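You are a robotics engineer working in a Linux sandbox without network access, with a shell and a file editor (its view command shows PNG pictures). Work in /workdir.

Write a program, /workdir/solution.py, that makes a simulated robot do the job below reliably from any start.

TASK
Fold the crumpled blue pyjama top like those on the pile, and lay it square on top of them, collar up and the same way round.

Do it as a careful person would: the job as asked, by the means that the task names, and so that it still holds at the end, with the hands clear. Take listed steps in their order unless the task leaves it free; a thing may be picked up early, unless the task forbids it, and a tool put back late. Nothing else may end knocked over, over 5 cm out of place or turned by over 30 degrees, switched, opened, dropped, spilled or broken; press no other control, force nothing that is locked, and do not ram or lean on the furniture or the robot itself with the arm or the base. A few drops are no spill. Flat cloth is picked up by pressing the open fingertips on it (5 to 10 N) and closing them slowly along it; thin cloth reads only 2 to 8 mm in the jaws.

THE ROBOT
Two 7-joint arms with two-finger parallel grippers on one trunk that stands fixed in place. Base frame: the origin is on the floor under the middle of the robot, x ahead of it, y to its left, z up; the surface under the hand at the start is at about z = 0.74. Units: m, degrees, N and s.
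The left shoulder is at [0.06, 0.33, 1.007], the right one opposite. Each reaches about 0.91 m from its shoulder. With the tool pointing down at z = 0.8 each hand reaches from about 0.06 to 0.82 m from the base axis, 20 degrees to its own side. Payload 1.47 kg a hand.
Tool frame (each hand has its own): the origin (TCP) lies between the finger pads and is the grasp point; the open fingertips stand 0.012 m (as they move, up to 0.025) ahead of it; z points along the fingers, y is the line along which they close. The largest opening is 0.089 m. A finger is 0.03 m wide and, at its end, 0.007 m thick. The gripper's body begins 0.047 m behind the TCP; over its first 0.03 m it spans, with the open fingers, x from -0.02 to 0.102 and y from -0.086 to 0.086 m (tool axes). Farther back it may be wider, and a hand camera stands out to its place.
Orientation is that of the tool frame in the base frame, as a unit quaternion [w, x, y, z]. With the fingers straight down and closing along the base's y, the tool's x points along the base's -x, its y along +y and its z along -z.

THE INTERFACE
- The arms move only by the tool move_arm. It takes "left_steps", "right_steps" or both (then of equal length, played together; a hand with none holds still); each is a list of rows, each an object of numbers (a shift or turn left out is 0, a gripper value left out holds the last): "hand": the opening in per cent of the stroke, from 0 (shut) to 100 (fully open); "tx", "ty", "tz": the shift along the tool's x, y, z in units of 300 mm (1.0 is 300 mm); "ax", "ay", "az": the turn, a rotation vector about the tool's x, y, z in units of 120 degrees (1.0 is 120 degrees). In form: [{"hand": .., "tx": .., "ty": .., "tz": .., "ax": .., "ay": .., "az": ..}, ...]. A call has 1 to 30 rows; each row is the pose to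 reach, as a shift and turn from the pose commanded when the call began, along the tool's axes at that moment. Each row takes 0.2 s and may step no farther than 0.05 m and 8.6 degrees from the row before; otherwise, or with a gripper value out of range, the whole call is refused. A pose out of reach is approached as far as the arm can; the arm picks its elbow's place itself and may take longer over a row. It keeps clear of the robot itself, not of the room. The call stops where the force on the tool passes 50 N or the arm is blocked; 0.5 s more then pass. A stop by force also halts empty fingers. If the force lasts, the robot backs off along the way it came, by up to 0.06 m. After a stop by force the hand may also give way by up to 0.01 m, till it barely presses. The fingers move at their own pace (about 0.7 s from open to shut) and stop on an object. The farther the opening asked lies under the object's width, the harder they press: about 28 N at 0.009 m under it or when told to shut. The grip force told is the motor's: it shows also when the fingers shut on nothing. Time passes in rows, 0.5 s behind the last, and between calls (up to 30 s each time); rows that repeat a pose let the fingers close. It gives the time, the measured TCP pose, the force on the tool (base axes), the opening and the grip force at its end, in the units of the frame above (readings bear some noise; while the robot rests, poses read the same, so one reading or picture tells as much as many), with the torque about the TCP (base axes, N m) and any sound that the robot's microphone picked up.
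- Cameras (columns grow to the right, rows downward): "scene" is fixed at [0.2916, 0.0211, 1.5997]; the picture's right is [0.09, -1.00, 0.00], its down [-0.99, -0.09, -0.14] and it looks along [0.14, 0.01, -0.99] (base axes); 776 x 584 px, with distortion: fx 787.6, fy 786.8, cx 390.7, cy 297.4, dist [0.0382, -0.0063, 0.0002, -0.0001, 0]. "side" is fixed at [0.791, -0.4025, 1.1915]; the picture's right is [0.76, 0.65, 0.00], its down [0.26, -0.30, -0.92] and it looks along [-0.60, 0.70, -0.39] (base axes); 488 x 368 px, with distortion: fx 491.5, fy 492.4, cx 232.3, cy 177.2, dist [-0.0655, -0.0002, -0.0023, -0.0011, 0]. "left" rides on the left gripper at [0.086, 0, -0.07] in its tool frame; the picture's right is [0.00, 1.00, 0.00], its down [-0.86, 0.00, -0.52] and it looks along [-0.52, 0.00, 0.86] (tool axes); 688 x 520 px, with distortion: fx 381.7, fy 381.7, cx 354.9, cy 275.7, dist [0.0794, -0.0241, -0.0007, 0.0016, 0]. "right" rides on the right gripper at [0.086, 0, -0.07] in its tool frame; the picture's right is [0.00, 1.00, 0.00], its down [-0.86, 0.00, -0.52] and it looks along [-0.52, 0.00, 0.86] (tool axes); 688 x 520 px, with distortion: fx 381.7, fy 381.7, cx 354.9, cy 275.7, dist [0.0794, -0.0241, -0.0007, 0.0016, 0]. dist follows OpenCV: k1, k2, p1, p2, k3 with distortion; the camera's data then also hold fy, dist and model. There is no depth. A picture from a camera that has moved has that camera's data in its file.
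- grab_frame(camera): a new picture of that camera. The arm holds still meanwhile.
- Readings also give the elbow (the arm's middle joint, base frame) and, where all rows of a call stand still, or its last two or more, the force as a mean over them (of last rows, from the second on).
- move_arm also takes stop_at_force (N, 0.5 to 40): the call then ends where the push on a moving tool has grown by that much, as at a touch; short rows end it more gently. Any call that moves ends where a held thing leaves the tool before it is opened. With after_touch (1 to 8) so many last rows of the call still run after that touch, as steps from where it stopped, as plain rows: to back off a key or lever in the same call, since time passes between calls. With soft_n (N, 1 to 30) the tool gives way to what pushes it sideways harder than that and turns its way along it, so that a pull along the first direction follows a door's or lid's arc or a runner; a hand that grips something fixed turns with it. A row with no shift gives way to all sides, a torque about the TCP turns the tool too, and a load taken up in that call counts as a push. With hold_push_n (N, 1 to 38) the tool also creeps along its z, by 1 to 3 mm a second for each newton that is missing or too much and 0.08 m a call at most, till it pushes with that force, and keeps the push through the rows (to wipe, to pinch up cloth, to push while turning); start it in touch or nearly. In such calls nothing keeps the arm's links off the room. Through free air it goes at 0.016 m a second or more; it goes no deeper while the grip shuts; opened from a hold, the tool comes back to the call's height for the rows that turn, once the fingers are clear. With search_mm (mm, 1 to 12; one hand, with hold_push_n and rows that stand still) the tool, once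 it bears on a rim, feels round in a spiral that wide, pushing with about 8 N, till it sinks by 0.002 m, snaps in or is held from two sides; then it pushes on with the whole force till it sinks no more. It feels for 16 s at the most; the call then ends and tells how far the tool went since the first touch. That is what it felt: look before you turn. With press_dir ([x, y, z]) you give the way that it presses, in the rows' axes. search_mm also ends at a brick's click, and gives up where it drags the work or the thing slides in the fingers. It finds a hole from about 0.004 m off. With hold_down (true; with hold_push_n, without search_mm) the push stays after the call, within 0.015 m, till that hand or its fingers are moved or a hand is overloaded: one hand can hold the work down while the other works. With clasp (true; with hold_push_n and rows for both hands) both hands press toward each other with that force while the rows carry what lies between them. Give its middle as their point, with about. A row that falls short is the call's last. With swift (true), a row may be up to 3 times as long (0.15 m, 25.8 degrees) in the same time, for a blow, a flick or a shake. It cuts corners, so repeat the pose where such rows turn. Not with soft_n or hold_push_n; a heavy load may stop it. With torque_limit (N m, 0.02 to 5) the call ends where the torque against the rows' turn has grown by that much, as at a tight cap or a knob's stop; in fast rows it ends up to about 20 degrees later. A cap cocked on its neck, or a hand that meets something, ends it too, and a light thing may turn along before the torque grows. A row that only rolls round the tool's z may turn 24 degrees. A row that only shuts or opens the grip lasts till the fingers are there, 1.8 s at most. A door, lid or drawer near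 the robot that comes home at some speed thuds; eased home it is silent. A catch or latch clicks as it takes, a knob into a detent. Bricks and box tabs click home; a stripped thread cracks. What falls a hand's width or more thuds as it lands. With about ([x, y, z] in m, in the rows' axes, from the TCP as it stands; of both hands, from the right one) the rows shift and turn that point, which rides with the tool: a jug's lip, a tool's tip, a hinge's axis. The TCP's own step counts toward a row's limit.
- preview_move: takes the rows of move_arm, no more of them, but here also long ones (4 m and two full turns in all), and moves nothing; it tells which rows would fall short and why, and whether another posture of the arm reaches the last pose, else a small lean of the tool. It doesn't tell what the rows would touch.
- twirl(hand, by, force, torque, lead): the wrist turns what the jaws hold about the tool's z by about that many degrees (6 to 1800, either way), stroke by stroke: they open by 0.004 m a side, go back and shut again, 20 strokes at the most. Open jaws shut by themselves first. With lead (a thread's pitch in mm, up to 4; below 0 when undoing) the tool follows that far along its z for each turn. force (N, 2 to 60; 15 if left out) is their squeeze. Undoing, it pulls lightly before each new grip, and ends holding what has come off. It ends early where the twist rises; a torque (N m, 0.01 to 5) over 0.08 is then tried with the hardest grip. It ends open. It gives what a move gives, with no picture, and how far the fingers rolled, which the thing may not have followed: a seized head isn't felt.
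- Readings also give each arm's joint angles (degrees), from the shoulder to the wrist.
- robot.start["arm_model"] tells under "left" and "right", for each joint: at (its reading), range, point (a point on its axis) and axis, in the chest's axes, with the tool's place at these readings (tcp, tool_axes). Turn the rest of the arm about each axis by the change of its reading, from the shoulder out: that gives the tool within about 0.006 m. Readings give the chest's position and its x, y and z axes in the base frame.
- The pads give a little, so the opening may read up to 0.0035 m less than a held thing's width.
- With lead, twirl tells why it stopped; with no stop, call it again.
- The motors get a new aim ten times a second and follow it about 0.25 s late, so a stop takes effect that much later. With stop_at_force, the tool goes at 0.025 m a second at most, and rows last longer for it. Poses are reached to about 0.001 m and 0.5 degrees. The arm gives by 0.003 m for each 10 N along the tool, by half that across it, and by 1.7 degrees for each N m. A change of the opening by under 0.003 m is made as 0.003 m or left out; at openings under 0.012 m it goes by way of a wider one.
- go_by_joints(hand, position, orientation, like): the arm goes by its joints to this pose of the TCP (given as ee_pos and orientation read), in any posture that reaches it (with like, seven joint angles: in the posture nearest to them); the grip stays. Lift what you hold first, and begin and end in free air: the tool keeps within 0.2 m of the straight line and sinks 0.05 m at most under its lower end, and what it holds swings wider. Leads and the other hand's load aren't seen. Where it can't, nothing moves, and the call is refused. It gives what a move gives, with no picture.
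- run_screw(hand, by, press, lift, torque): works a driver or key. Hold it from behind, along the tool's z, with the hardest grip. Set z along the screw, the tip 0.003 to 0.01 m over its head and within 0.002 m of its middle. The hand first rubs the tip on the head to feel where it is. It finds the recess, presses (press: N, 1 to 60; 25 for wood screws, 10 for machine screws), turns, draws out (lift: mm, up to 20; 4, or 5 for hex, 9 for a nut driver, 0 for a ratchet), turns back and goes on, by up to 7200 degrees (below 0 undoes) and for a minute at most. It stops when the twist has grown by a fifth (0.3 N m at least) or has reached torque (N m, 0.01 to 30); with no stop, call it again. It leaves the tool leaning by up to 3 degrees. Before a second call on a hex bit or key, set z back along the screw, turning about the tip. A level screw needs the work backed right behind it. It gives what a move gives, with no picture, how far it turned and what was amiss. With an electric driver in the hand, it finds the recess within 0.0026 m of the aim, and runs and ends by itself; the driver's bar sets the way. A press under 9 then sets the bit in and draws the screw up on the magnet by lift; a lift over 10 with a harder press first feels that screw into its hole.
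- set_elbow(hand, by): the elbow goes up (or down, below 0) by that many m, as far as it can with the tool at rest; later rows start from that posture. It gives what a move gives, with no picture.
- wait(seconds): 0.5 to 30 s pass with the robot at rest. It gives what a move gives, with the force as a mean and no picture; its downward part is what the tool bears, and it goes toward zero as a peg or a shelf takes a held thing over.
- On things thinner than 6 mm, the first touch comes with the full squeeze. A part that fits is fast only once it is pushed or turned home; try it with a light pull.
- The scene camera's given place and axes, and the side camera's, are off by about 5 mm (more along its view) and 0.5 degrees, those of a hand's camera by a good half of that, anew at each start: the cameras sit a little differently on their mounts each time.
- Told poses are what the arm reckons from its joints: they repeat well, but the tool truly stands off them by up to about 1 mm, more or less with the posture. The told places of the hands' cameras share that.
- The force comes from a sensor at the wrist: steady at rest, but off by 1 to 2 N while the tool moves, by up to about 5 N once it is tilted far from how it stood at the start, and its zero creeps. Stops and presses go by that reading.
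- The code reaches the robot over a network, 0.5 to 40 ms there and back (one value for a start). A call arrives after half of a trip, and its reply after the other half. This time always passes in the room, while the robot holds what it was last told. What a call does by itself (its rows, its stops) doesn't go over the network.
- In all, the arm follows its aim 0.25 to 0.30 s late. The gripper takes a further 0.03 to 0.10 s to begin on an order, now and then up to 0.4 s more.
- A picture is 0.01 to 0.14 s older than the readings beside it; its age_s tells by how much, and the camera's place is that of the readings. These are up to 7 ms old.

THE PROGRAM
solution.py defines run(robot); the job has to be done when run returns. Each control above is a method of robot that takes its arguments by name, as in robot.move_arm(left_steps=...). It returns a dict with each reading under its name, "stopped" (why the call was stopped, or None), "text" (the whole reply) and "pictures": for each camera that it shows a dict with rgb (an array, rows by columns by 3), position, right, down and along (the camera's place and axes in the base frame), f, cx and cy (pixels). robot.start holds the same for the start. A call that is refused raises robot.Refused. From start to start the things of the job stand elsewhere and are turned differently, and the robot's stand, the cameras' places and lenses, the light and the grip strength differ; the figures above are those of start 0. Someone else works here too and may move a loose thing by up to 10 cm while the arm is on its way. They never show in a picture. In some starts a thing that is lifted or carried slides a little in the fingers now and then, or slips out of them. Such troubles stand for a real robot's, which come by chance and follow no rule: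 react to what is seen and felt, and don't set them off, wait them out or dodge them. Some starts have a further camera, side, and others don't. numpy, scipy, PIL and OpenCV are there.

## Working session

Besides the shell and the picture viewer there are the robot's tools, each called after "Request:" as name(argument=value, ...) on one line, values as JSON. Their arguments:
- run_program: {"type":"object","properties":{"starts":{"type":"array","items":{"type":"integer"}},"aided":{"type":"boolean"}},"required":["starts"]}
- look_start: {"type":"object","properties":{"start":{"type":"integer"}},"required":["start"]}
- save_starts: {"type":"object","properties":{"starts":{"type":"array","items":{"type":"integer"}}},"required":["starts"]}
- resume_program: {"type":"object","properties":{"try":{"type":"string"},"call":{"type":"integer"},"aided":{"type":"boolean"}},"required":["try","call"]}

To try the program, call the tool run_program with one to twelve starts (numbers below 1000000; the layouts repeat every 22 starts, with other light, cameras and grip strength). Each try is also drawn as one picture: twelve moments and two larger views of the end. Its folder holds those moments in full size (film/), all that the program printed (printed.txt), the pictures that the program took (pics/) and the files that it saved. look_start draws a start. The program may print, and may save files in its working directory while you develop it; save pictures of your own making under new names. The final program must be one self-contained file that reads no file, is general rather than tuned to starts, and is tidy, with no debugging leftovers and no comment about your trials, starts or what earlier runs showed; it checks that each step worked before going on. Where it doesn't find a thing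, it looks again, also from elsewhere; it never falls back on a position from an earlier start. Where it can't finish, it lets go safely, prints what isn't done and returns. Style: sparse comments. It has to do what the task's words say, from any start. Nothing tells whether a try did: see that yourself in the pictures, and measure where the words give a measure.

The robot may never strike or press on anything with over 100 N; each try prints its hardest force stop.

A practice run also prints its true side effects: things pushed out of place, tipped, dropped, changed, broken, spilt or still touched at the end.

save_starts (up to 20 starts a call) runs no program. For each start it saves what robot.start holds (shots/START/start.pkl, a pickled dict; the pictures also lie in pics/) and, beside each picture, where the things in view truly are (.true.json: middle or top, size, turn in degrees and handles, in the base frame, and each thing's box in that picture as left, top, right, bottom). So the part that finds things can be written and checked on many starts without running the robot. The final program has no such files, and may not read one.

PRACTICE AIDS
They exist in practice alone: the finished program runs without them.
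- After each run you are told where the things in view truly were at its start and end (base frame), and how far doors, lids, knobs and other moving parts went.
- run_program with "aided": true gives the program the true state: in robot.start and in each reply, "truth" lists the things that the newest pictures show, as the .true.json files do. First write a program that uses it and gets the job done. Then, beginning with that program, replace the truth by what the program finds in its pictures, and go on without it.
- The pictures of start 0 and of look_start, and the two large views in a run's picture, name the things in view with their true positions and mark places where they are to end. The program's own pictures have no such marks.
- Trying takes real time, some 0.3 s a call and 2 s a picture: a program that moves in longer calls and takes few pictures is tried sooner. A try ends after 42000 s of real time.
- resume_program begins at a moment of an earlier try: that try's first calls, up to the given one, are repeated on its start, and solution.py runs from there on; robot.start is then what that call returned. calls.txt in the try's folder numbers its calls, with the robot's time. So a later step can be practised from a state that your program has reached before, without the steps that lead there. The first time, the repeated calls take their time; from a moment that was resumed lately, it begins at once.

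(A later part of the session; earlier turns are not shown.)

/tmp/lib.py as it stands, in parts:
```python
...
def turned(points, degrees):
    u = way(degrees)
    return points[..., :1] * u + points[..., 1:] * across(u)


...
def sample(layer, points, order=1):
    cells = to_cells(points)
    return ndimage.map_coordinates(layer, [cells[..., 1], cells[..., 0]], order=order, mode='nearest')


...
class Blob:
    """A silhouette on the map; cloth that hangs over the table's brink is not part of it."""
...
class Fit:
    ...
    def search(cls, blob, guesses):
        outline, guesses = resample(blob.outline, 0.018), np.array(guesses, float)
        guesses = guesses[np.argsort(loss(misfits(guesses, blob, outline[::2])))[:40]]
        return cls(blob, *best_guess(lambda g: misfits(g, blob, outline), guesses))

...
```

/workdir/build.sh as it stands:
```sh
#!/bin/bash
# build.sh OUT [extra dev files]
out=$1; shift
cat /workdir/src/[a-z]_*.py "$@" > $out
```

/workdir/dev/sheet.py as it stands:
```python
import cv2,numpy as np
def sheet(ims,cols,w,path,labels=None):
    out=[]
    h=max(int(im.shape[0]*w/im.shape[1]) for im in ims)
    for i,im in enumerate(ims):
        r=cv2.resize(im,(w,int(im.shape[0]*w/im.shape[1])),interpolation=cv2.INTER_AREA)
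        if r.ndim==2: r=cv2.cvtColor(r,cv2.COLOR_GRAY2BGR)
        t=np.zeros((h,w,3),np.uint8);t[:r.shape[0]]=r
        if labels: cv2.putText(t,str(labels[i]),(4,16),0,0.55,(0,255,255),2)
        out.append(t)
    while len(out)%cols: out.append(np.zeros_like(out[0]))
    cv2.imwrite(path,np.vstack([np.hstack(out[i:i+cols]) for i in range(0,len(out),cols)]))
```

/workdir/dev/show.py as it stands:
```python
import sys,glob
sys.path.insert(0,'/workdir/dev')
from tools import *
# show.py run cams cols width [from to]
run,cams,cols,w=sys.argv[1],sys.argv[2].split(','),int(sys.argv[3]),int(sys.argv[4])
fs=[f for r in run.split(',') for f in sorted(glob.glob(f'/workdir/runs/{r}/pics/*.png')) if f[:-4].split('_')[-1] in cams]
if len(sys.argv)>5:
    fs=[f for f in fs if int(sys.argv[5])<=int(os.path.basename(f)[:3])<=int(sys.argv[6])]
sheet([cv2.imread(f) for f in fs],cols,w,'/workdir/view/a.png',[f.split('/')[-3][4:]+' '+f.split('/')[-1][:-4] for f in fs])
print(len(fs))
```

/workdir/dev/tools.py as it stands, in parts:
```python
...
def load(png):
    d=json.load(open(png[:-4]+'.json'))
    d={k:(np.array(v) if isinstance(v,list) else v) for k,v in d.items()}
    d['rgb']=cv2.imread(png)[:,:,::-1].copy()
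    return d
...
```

View /workdir/view/a.png

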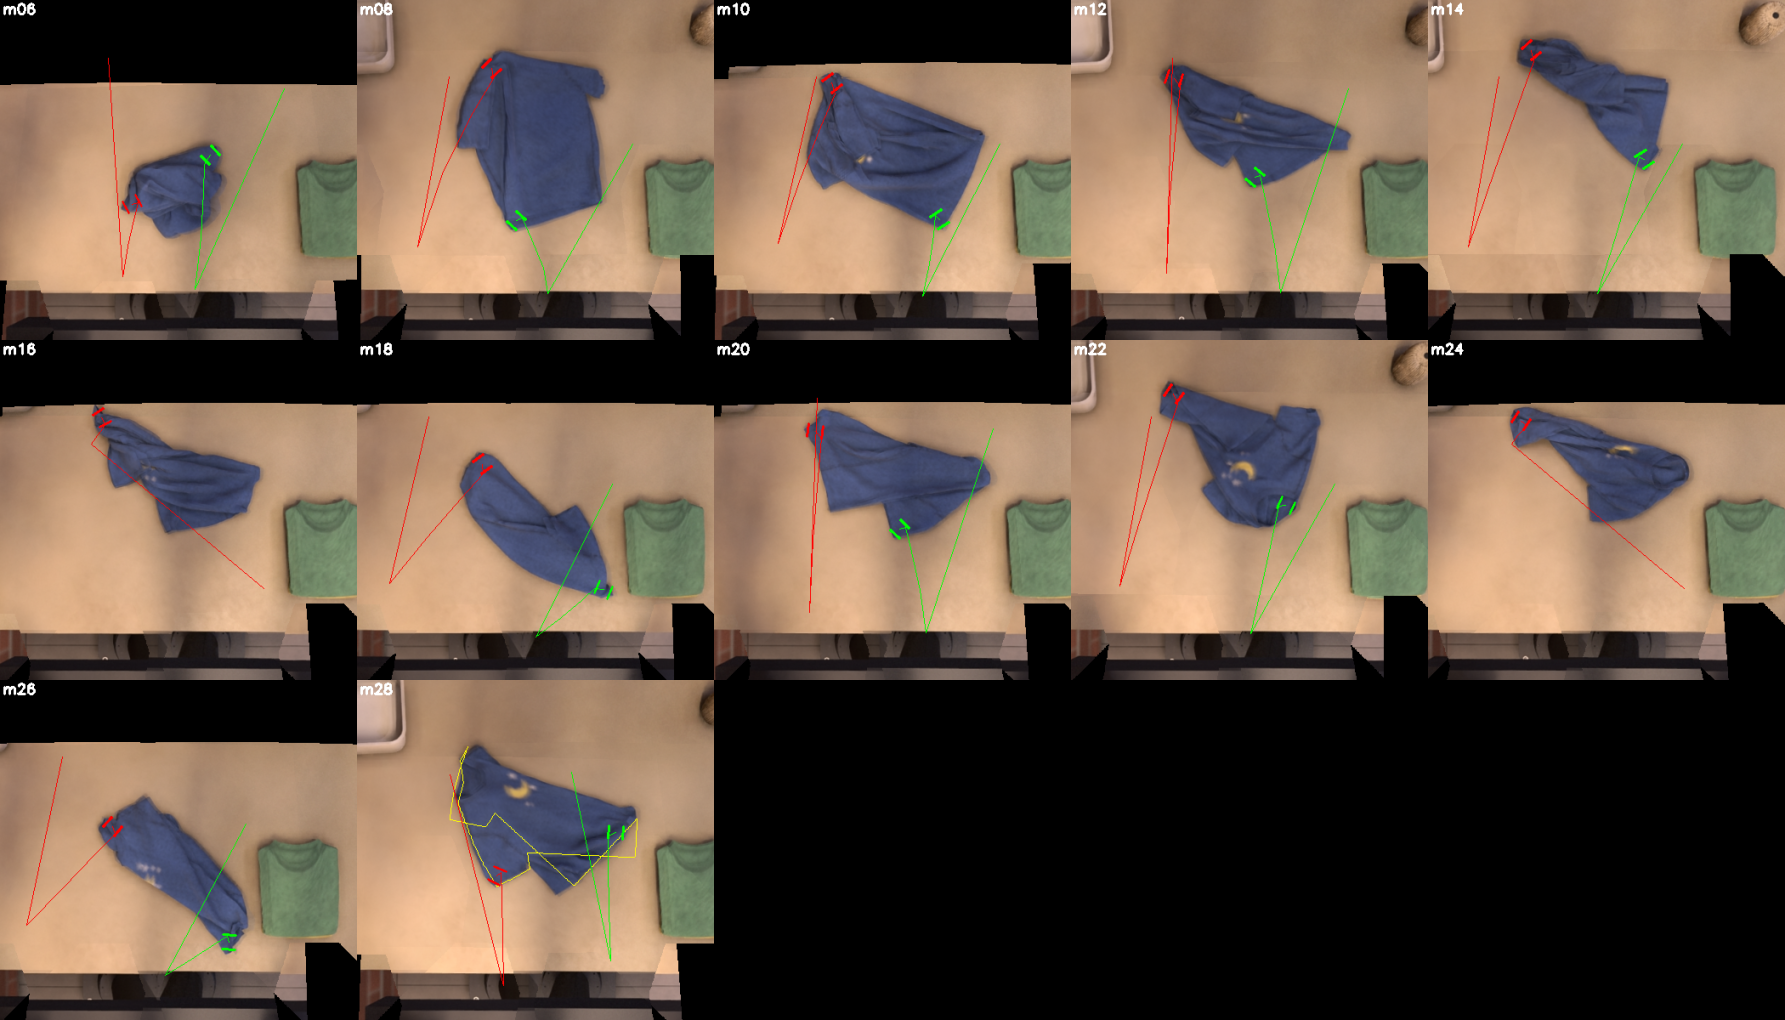

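View /workdir/view/b.png

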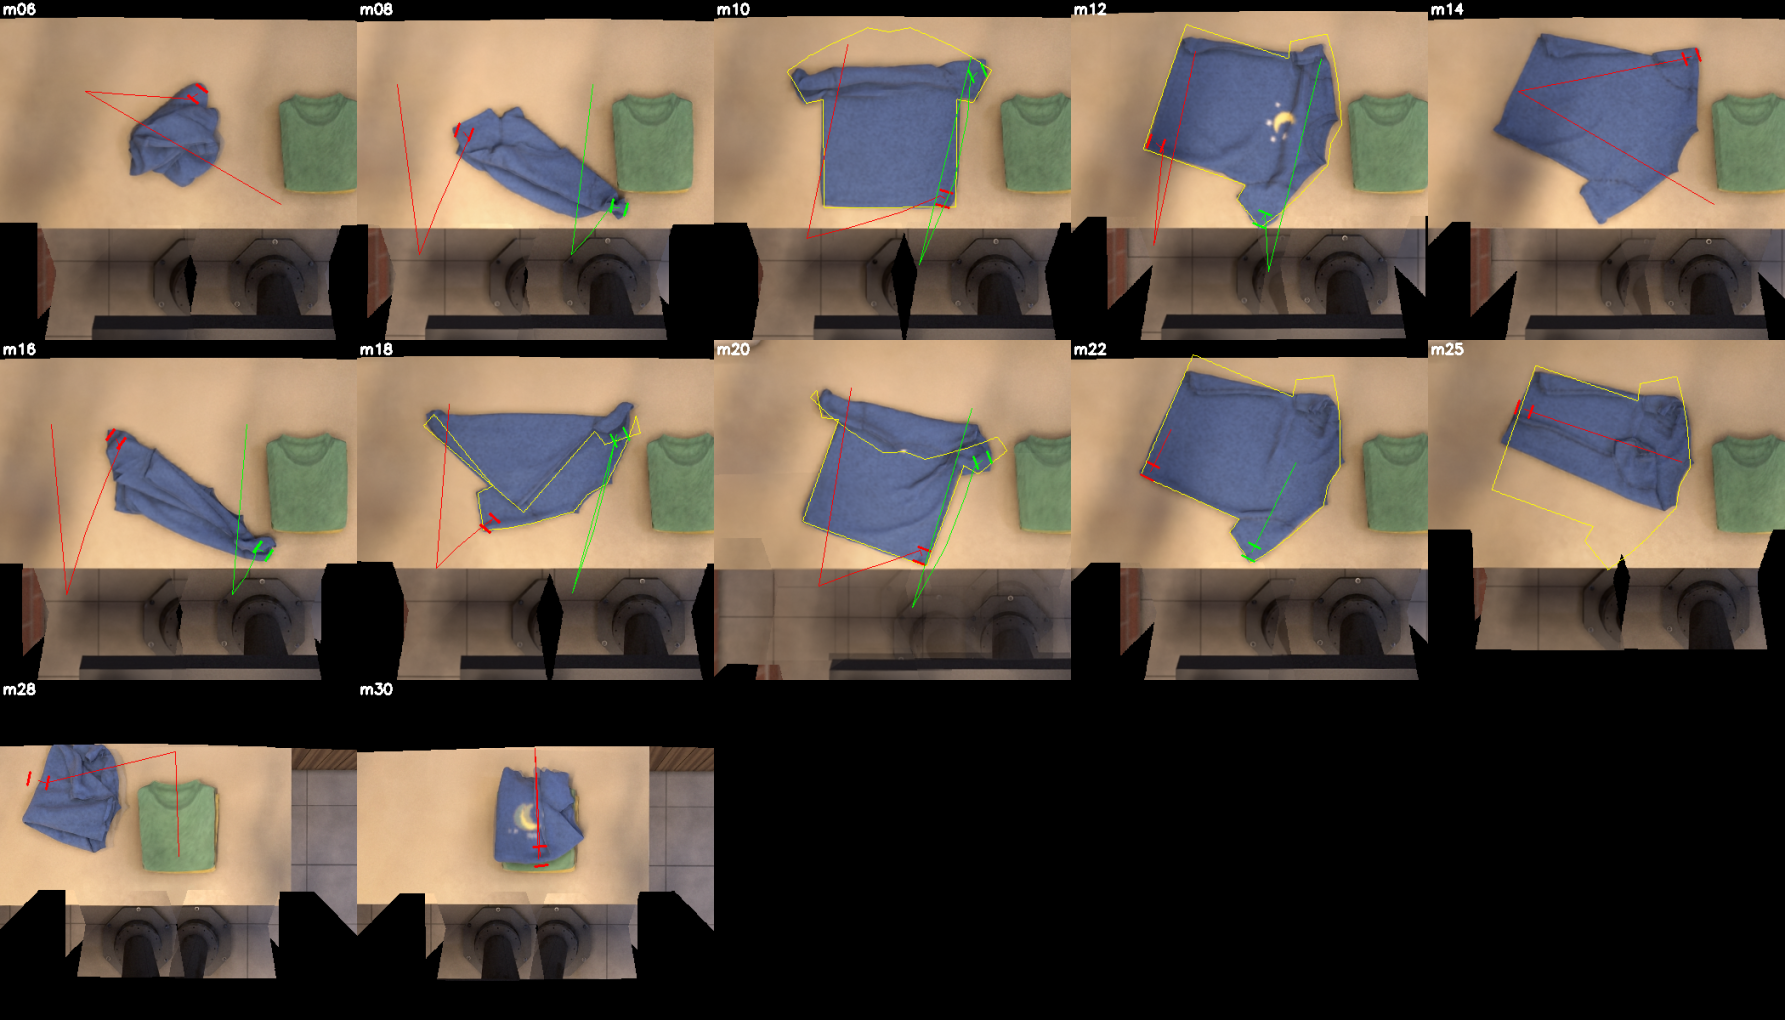

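```bash
cd /workdir; python dev/show.py 007_start8 side 5 360; cp view/a.png view/b.png; python dev/show.py 007_start17 side 5 360
```

```text
20
23
```

View /workdir/view/b.png

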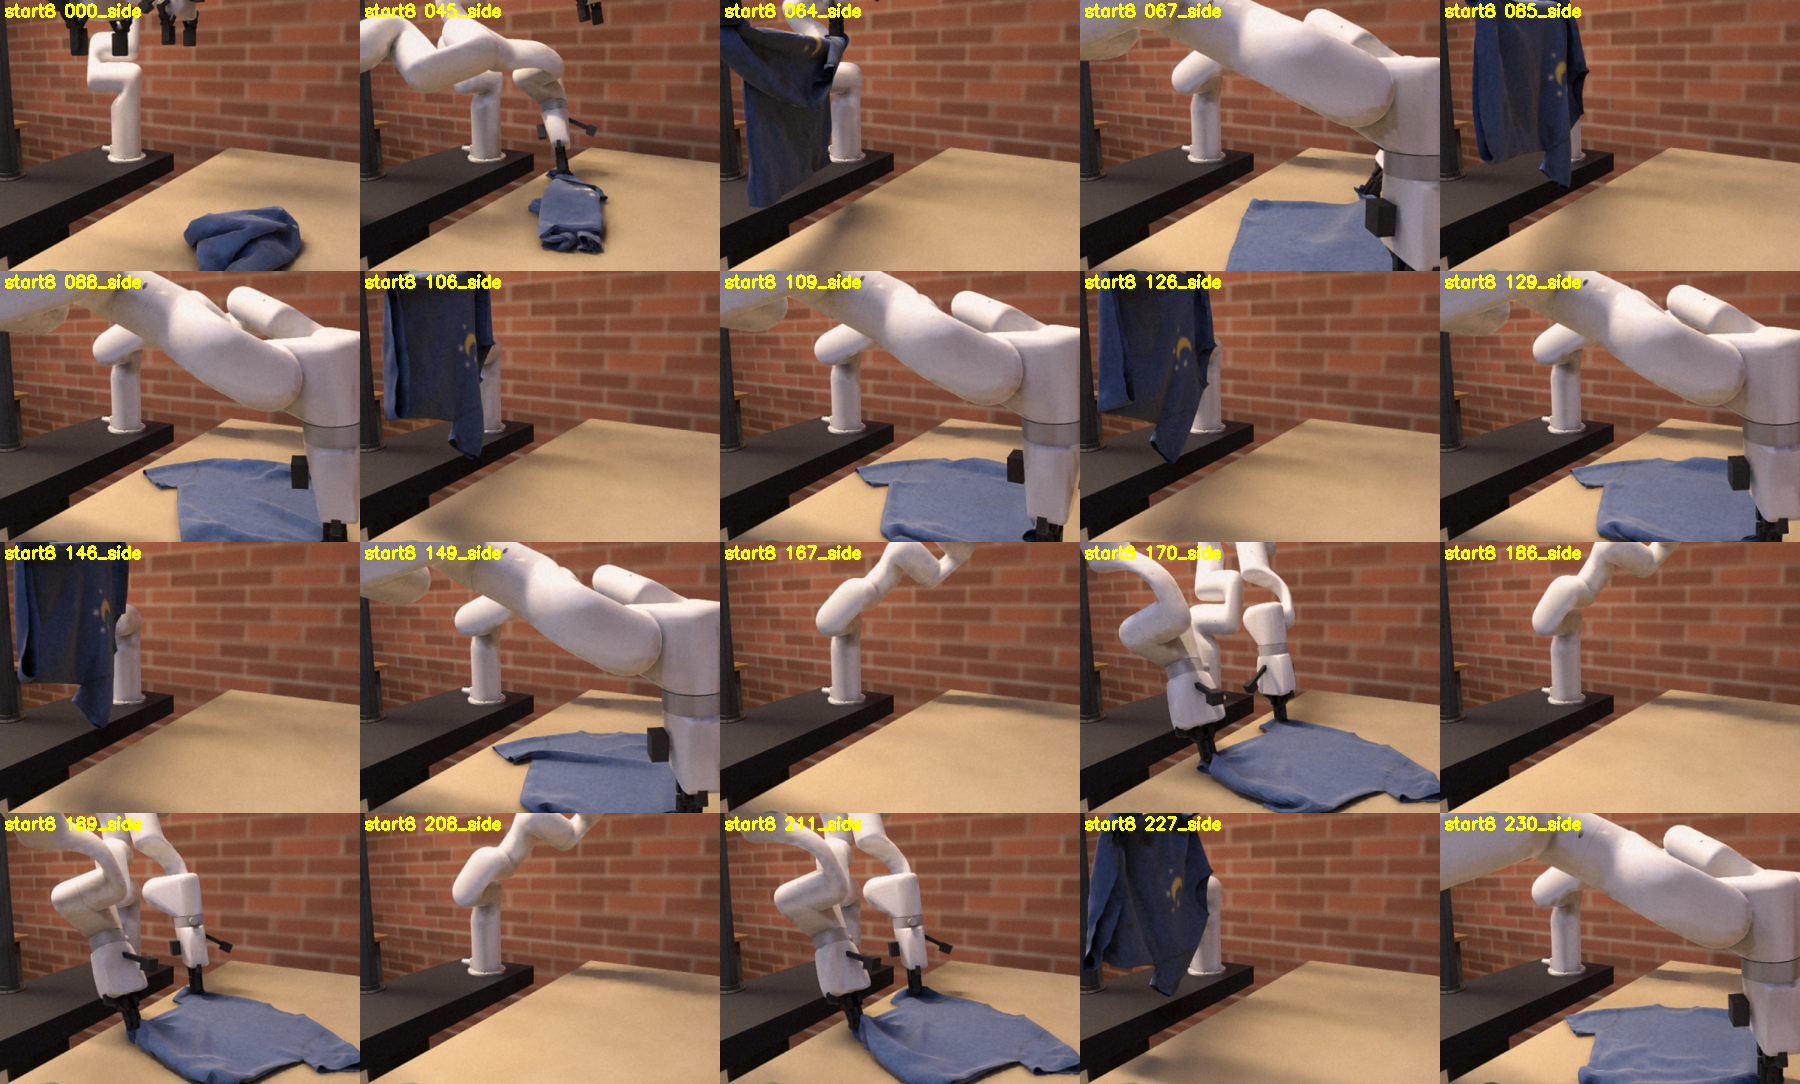

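View /workdir/view/a.png

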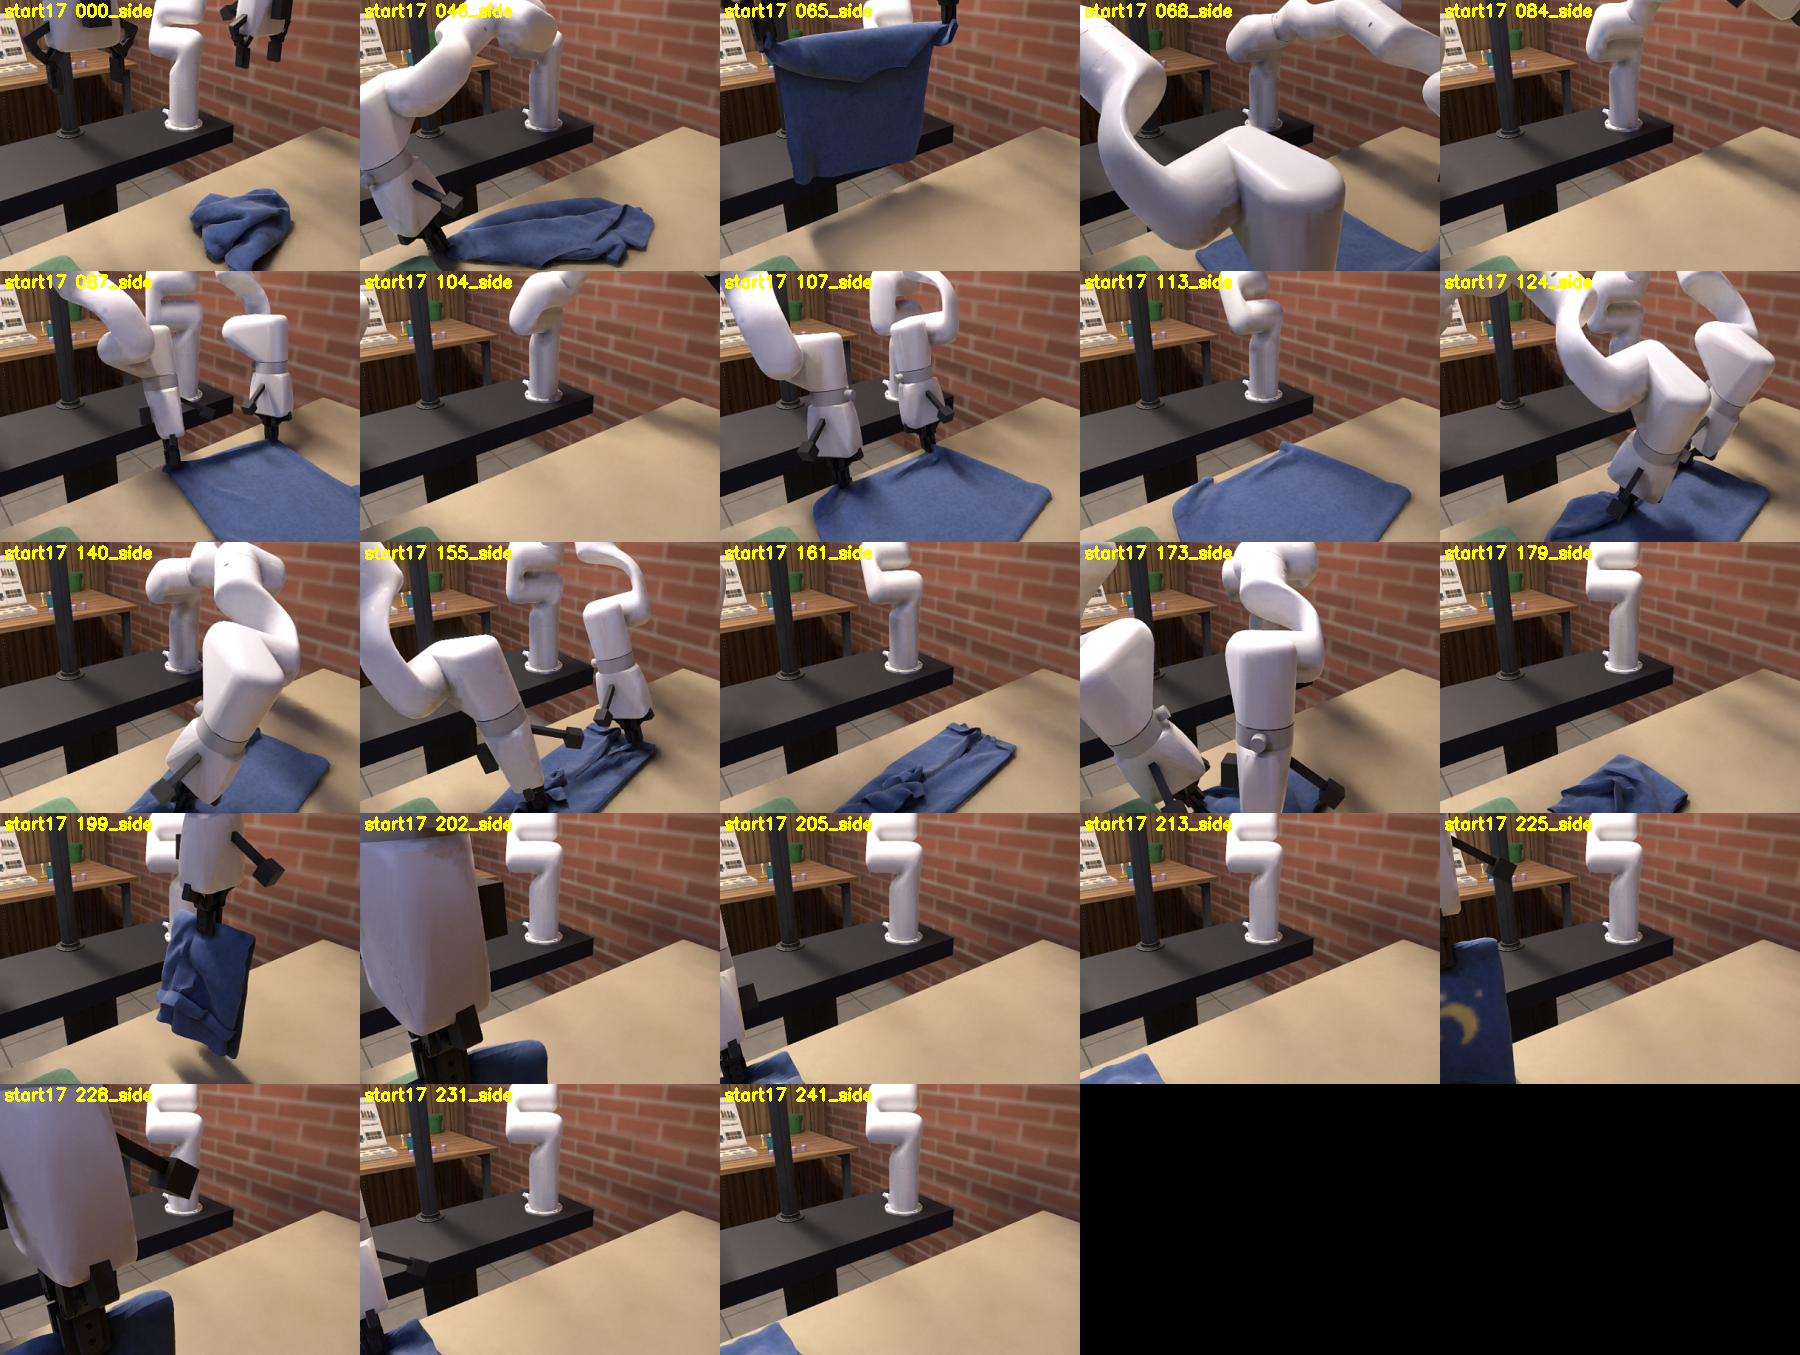

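```bash
cd /workdir; grep -A1 -E "^FOUND blue" runs/007_start17/log.txt | grep truth | tail -4 | cut -c1-420; grep -A1 -E "^FOUND blue" runs/007_start13/log.txt | grep truth | tail -4| cut -c1-420; grep SURVEY runs/007_start17/log.txt; ls runs/007_start17/pics | grep png | tail -32 | tr '\n' ' '; echo; ls runs/007_start13/pics | grep png | tail -32| tr '\n' ' '
```

```text
   truth {'centre': [0.535, 0.005, 0.75], 'corners': [[0.642, -0.174, 0.747], [0.572, 0.238, 0.744], [0.436, 0.21, 0.742], [0.523, -0.205, 0.756]], 'top_z': 0.783, 'own_corners': [[0.494, 0.19, 0.773], [0.534, 0.209, 0.757], [0.56, -0.113, 0.757], [0.507, -0.07, 0.767]], 'lies_open': 0.44, 'neck': [0.566, -0.191, 0.742]}
   truth {'centre': [0.551, -0.073, 0.757], 'corners': [[0.643, -0.174, 0.745], [0.613, 0.032, 0.753], [0.456, 0.002, 0.754], [0.519, -0.204, 0.754]], 'top_z': 0.812, 'own_corners': [[0.524, -0.167, 0.756], [0.627, -0.15, 0.754], [0.565, -0.123, 0.752], [0.508, -0.074, 0.764]], 'lies_open': 0.24, 'neck': [0.565, -0.191, 0.742]}
   truth {'centre': [0.549, -0.312, 0.8], 'corners': [[0.671, -0.385, 0.782], [0.685, -0.272, 0.786], [0.455, -0.234, 0.805], [0.46, -0.389, 0.795]], 'top_z': 0.829, 'own_corners': [[0.617, -0.271, 0.803], [0.623, -0.378, 0.797], [0.603, -0.318, 0.79], [0.554, -0.268, 0.799]], 'lies_open': 0.25, 'neck': [0.668, -0.307, 0.781]}
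   truth {'centre': [0.542, -0.321, 0.798], 'corners': [[0.668, -0.261, 0.786], [0.443, -0.242, 0.808], [0.449, -0.396, 0.791], [0.661, -0.401, 0.784]], 'top_z': 0.824, 'own_corners': [[0.605, -0.283, 0.805], [0.617, -0.373, 0.795], [0.596, -0.33, 0.787], [0.559, -0.282, 0.796]], 'lies_open': 0.26, 'neck': [0.66, -0.322, 0.783]}
   truth {'centre': [0.498, 0.132, 0.748], 'corners': [[0.678, 0.228, 0.749], [0.584, 0.334, 0.742], [0.297, 0.003, 0.752], [0.422, -0.092, 0.743]], 'top_z': 0.771, 'own_corners': [[0.376, -0.046, 0.758], [0.341, -0.024, 0.766], [0.567, 0.204, 0.761], [0.554, 0.227, 0.766]], 'lies_open': 0.49, 'neck': [0.615, 0.289, 0.742]}
   truth {'centre': [0.565, 0.209, 0.754], 'corners': [[0.693, 0.266, 0.749], [0.572, 0.341, 0.764], [0.444, 0.192, 0.766], [0.567, 0.087, 0.751]], 'top_z': 0.791, 'own_corners': [[0.647, 0.294, 0.742], [0.619, 0.327, 0.742], [0.57, 0.206, 0.76], [0.556, 0.234, 0.761]], 'lies_open': 0.25, 'neck': [0.615, 0.29, 0.742]}
   truth {'centre': [0.398, -0.348, 0.797], 'corners': [[0.527, -0.392, 0.795], [0.473, -0.249, 0.792], [0.303, -0.29, 0.818], [0.333, -0.451, 0.81]], 'top_z': 0.834, 'own_corners': [[0.493, -0.295, 0.794], [0.516, -0.357, 0.789], [0.408, -0.339, 0.797], [0.421, -0.369, 0.795]], 'lies_open': 0.24, 'neck': [0.504, -0.329, 0.786]}
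   truth {'centre': [0.404, -0.373, 0.798], 'corners': [[0.542, -0.322, 0.786], [0.329, -0.284, 0.793], [0.296, -0.441, 0.809], [0.491, -0.474, 0.795]], 'top_z': 0.821, 'own_corners': [[0.542, -0.322, 0.786], [0.498, -0.4, 0.792], [0.429, -0.355, 0.797], [0.442, -0.39, 0.799]], 'lies_open': 0.25, 'neck': [0.5, -0.401, 0.794]}
SURVEY edge 0.353 height 0.7396 pile 0.7806 {'name': 'folded green pyjama top', 'centre': [0.551, -0.315, 0.771], 'size': [0.189, 0.229, 0.021], 'yaw': -89.0, 'tilt': 0, 'foot_top_z': [0.761, 0.782]}
158_left.png 159_right.png 160_scene.png 161_side.png 172_scene.png 173_side.png 176_left.png 177_right.png 178_scene.png 179_side.png 182_right.png 185_right.png 198_scene.png 199_side.png 201_scene.png 202_side.png 204_scene.png 205_side.png 209_right.png 211_right.png 212_scene.png 213_side.png 224_scene.png 225_side.png 227_scene.png 228_side.png 230_scene.png 231_side.png 236_right.png 239_right.png 240_scene.png 241_side.png 
155_left.png 156_right.png 157_scene.png 158_side.png 169_scene.png 170_side.png 173_left.png 174_right.png 175_scene.png 176_side.png 179_right.png 182_right.png 192_scene.png 193_side.png 196_scene.png 197_side.png 199_scene.png 200_side.png 204_right.png 206_right.png 207_scene.png 208_side.png 218_scene.png 219_side.png 221_scene.png 222_side.png 224_scene.png 225_side.png 229_right.png 231_right.png 232_scene.png 233_side.png 
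```

View /workdir/runs/007_start17/film.png

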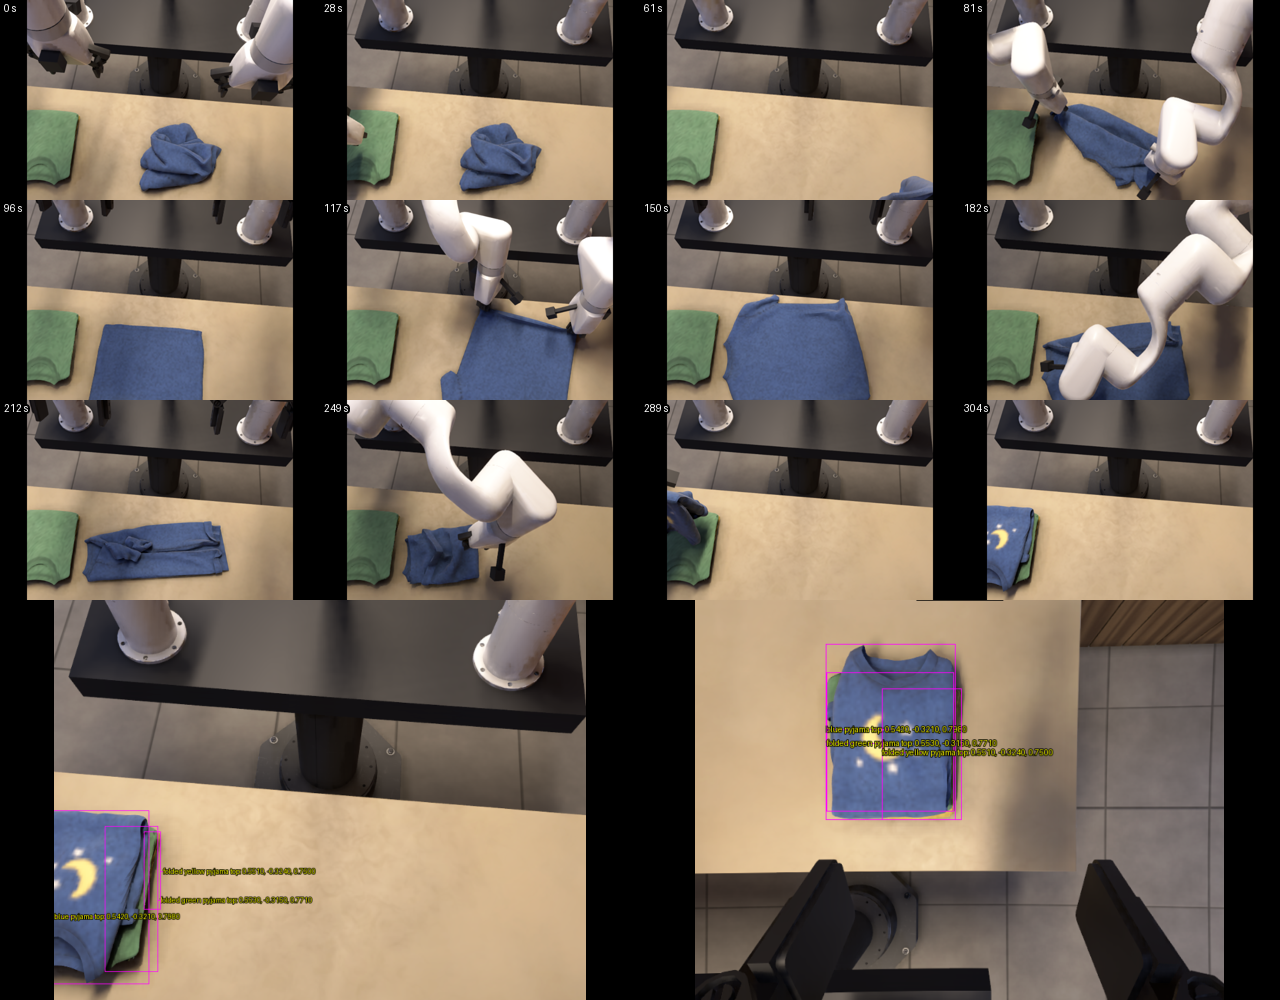

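```bash
cd /workdir; python - <<'EOF'
import sys,cv2
sys.path.insert(0,'dev')
from sheet import sheet
fs=['13/pics/158_side','13/pics/155_left','13/pics/176_side','13/pics/173_left','13/pics/197_side','13/pics/200_side','13/pics/208_side','13/pics/204_right','13/pics/233_side','13/pics/229_right','17/pics/209_right','17/pics/236_right']
sheet([cv2.imread(f'runs/007_start{f}.png') for f in fs],4,450,'view/a.png',fs)
EOF
```

```text
(no output)
```

View /workdir/view/a.png

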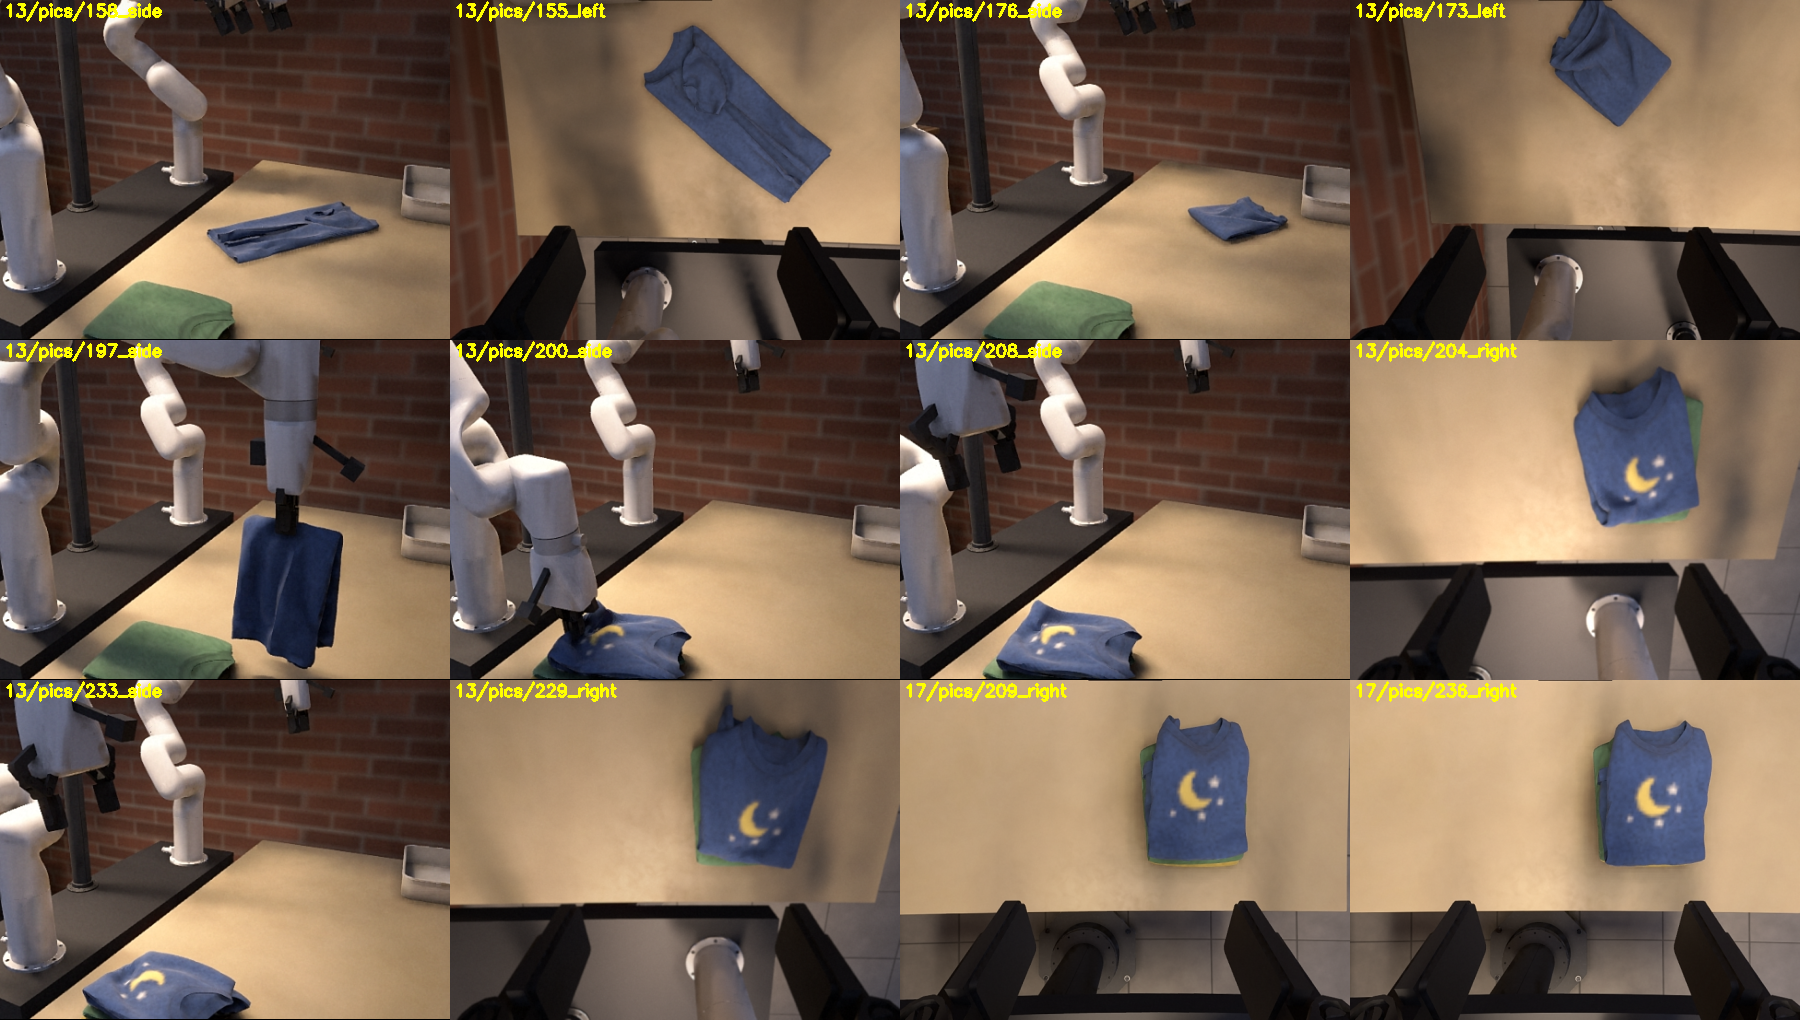

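```bash
cd /workdir; cat dev/data.py | head -40; ./build.sh /tmp/lib.py; cat > dev/t_crease.py <<'EOF'
import sys,re,glob
sys.path.insert(0,'/tmp')
from lib import *
for d in sorted(glob.glob('/workdir/runs/'+sys.argv[1])):
    lines=open(d+'/log.txt').read().split('\n')
    n=0; fit=None; flat=False
    print(d)
    for l in lines:
        if l.startswith(('FOUND','ACT','SURVEY')): n+=1
        if l.startswith('FIT') and not flat:
            m=re.search(r'centre \[(.*?)\] turn (\S+)',l); fit=(np.array(eval(m[1])),float(m[2]))
        if l.startswith('FLAT'): flat=True
        if l.startswith('STRIP'): flat=False
        if flat and l.startswith('ACT'): print('  ',l[:260])
        if flat and l.startswith('FOUND blue'):
            mask=np.load(f'{d}/m{n:02d}.npz')['mask']; b=Blob(mask,0)
            out=[]
            for s in (1,-1):
                row=[]
                for y in (-0.19,-0.15,-0.1,-0.05,0,0.05,0.1,0.15,0.18):
                    xs=np.arange(0,0.3,0.0005); p=fit[0]+turned(np.c_[s*xs,np.full(len(xs),y)],fit[1])
                    ins=sample(b.distance,p)<0
                    row.append(int(round(xs[ins].max()*1000)) if ins.any() else 0)
                out.append(row)
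            print('     +',out[0],' -',out[1],' w',list(map(int,np.sum(out,0))))
EOF
python dev/t_crease.py '007_*'
```

```text
import re, glob, ast, numpy as np
def states(run):
    """(dir, n, mask, truth, edge) for each look at the blue top."""
    out = []
    for d in sorted(glob.glob(f'/workdir/runs/{run}')):
        lines = open(d + '/log.txt').read().split('\n')
        n, edge = 0, None
        for i, l in enumerate(lines):
            if l.startswith(('FOUND', 'ACT', 'SURVEY')):
                n += 1
            if l.startswith('SURVEY'):
                edge = float(l.split()[2])
            if l.startswith('FOUND blue') and edge:
                t = ast.literal_eval(lines[i + 1][9:]) if lines[i + 1].startswith('   truth') else None
                out.append((d, n, np.load(f'{d}/m{n:02d}.npz')['mask'], t, edge))
    return out
/workdir/runs/007_start0
/workdir/runs/007_start11
   ACT cost 0.6  {'left': [0.63, 0.53, 0.75, 63.69, 0.0, 0.0], 'right': [0.44, 0.29, 0.75, 63.69, 2.22, 4.48]} -> {'left': [0.73, 0.48, 0.76, 63.69, -6.55, 24.16], 'right': [0.65, 0.18, 0.77, 63.69, -6.45, 45.81]} {}
     + [74, 74, 74, 74, 74, 74, 76, 72, 70]  - [114, 124, 132, 142, 150, 159, 181, 175, 138]  w [188, 198, 206, 216, 224, 233, 257, 247, 208]
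     + [74, 74, 74, 74, 74, 74, 76, 74, 70]  - [114, 124, 132, 142, 150, 159, 181, 175, 135]  w [188, 198, 206, 216, 224, 233, 257, 249, 205]
/workdir/runs/007_start13
   ACT cost 0.3  {'left': [0.39, 0.34, 0.75, 51.75, 0.0, 0.0], 'right': [0.27, 0.08, 0.75, 51.75, 0.0, 0.0]} -> {'left': [0.56, 0.2, 0.76, 51.75, -31.41, 24.76], 'right': [0.35, 0.02, 0.76, 51.75, -31.41, 24.76]} {}
     + [153, 154, 155, 156, 158, 208, 237, 194, 120]  - [71, 76, 79, 82, 82, 82, 81, 80, 80]  w [224, 230, 234, 238, 240, 290, 318, 274, 200]
   ACT cost 0.4  {'left': [0.73, 0.07, 0.75, 49.77, 3.23, 3.82], 'right': [0.48, -0.1, 0.75, 49.77, 0.0, 0.0]} -> {'left': [0.55, 0.22, 0.76, 49.77, 11.82, -17.07], 'right': [0.4, -0.04, 0.77, 49.77, 30.54, -25.83]} {}
     + [85, 84, 82, 83, 85, 86, 88, 90, 88]  - [70, 74, 76, 78, 80, 78, 76, 76, 76]  w [155, 158, 158, 161, 165, 164, 164, 166, 164]
/workdir/runs/007_start17
   ACT cost 1.2  {'left': [0.37, 0.14, 0.75, -79.14, 0.94, -4.91], 'right': [0.39, -0.05, 0.75, -64.14, -2.18, 4.5]} -> {'left': [0.47, 0.16, 0.76, -79.14, -23.61, -9.62], 'right': [0.5, -0.03, 0.76, -64.14, -25.46, 0.03]} {}
     + [70, 84, 89, 88, 84, 104, 130, 110, 94]  - [154, 152, 152, 152, 152, 204, 238, 190, 129]  w [224, 236, 241, 240, 236, 308, 368, 300, 223]
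   ACT cost 0.1  {'left': [0.46, -0.1, 0.75, -79.17, 0.0, 0.0]} -> {'left': [0.55, -0.08, 0.76, -79.17, -21.09, -7.57]} {}
     + [70, 84, 89, 90, 84, 78, 74, 66, 60]  - [154, 152, 152, 152, 152, 205, 239, 190, 132]  w [224, 236, 241, 242, 236, 283, 313, 256, 192]
   ACT cost 2.2  {'left': [0.64, 0.21, 0.75, -76.32, 0.0, -0.0], 'right': [0.78, -0.04, 0.75, 58.68, 10.4, 17.09]} -> {'left': [0.55, 0.19, 0.76, -76.32, 18.52, 7.57], 'right': [0.56, -0.08, 0.76, 58.68, 11.51, 15.05]} {}
     + [78, 84, 89, 90, 88, 86, 82, 78, 73]  - [78, 78, 76, 72, 70, 67, 64, 61, 58]  w [156, 162, 165, 162, 158, 153, 146, 139, 131]
/workdir/runs/007_start21
   ACT cost 0.7  {'left': [0.37, 0.06, 0.75, -70.0, 0.0, 0.0], 'right': [0.52, -0.12, 0.75, -55.0, 0.0, 0.0]} -> {'left': [0.56, 0.13, 0.76, -70.0, -37.59, -13.68], 'right': [0.6, -0.09, 0.76, -55.0, -21.14, -6.37]} {}
     + [147, 150, 152, 155, 158, 210, 235, 192, 129]  - [59, 66, 75, 84, 87, 86, 87, 85, 87]  w [206, 216, 227, 239, 245, 296, 322, 277, 216]
   ACT cost 1.6  {'left': [0.76, 0.24, 0.75, -73.28, 0.0, -0.0], 'right': [0.77, -0.07, 0.75, 76.72, 4.6, 19.46]} -> {'left': [0.54, 0.17, 0.77, -73.28, 22.65, 16.69], 'right': [0.67, -0.09, 0.76, 76.72, 16.61, 21.43]} {}
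     + [67, 74, 81, 85, 86, 87, 90, 90, 91]  - [61, 66, 76, 86, 88, 86, 85, 85, 86]  w [128, 140, 157, 171, 174, 173, 175, 175, 177]
/workdir/runs/007_start8
```

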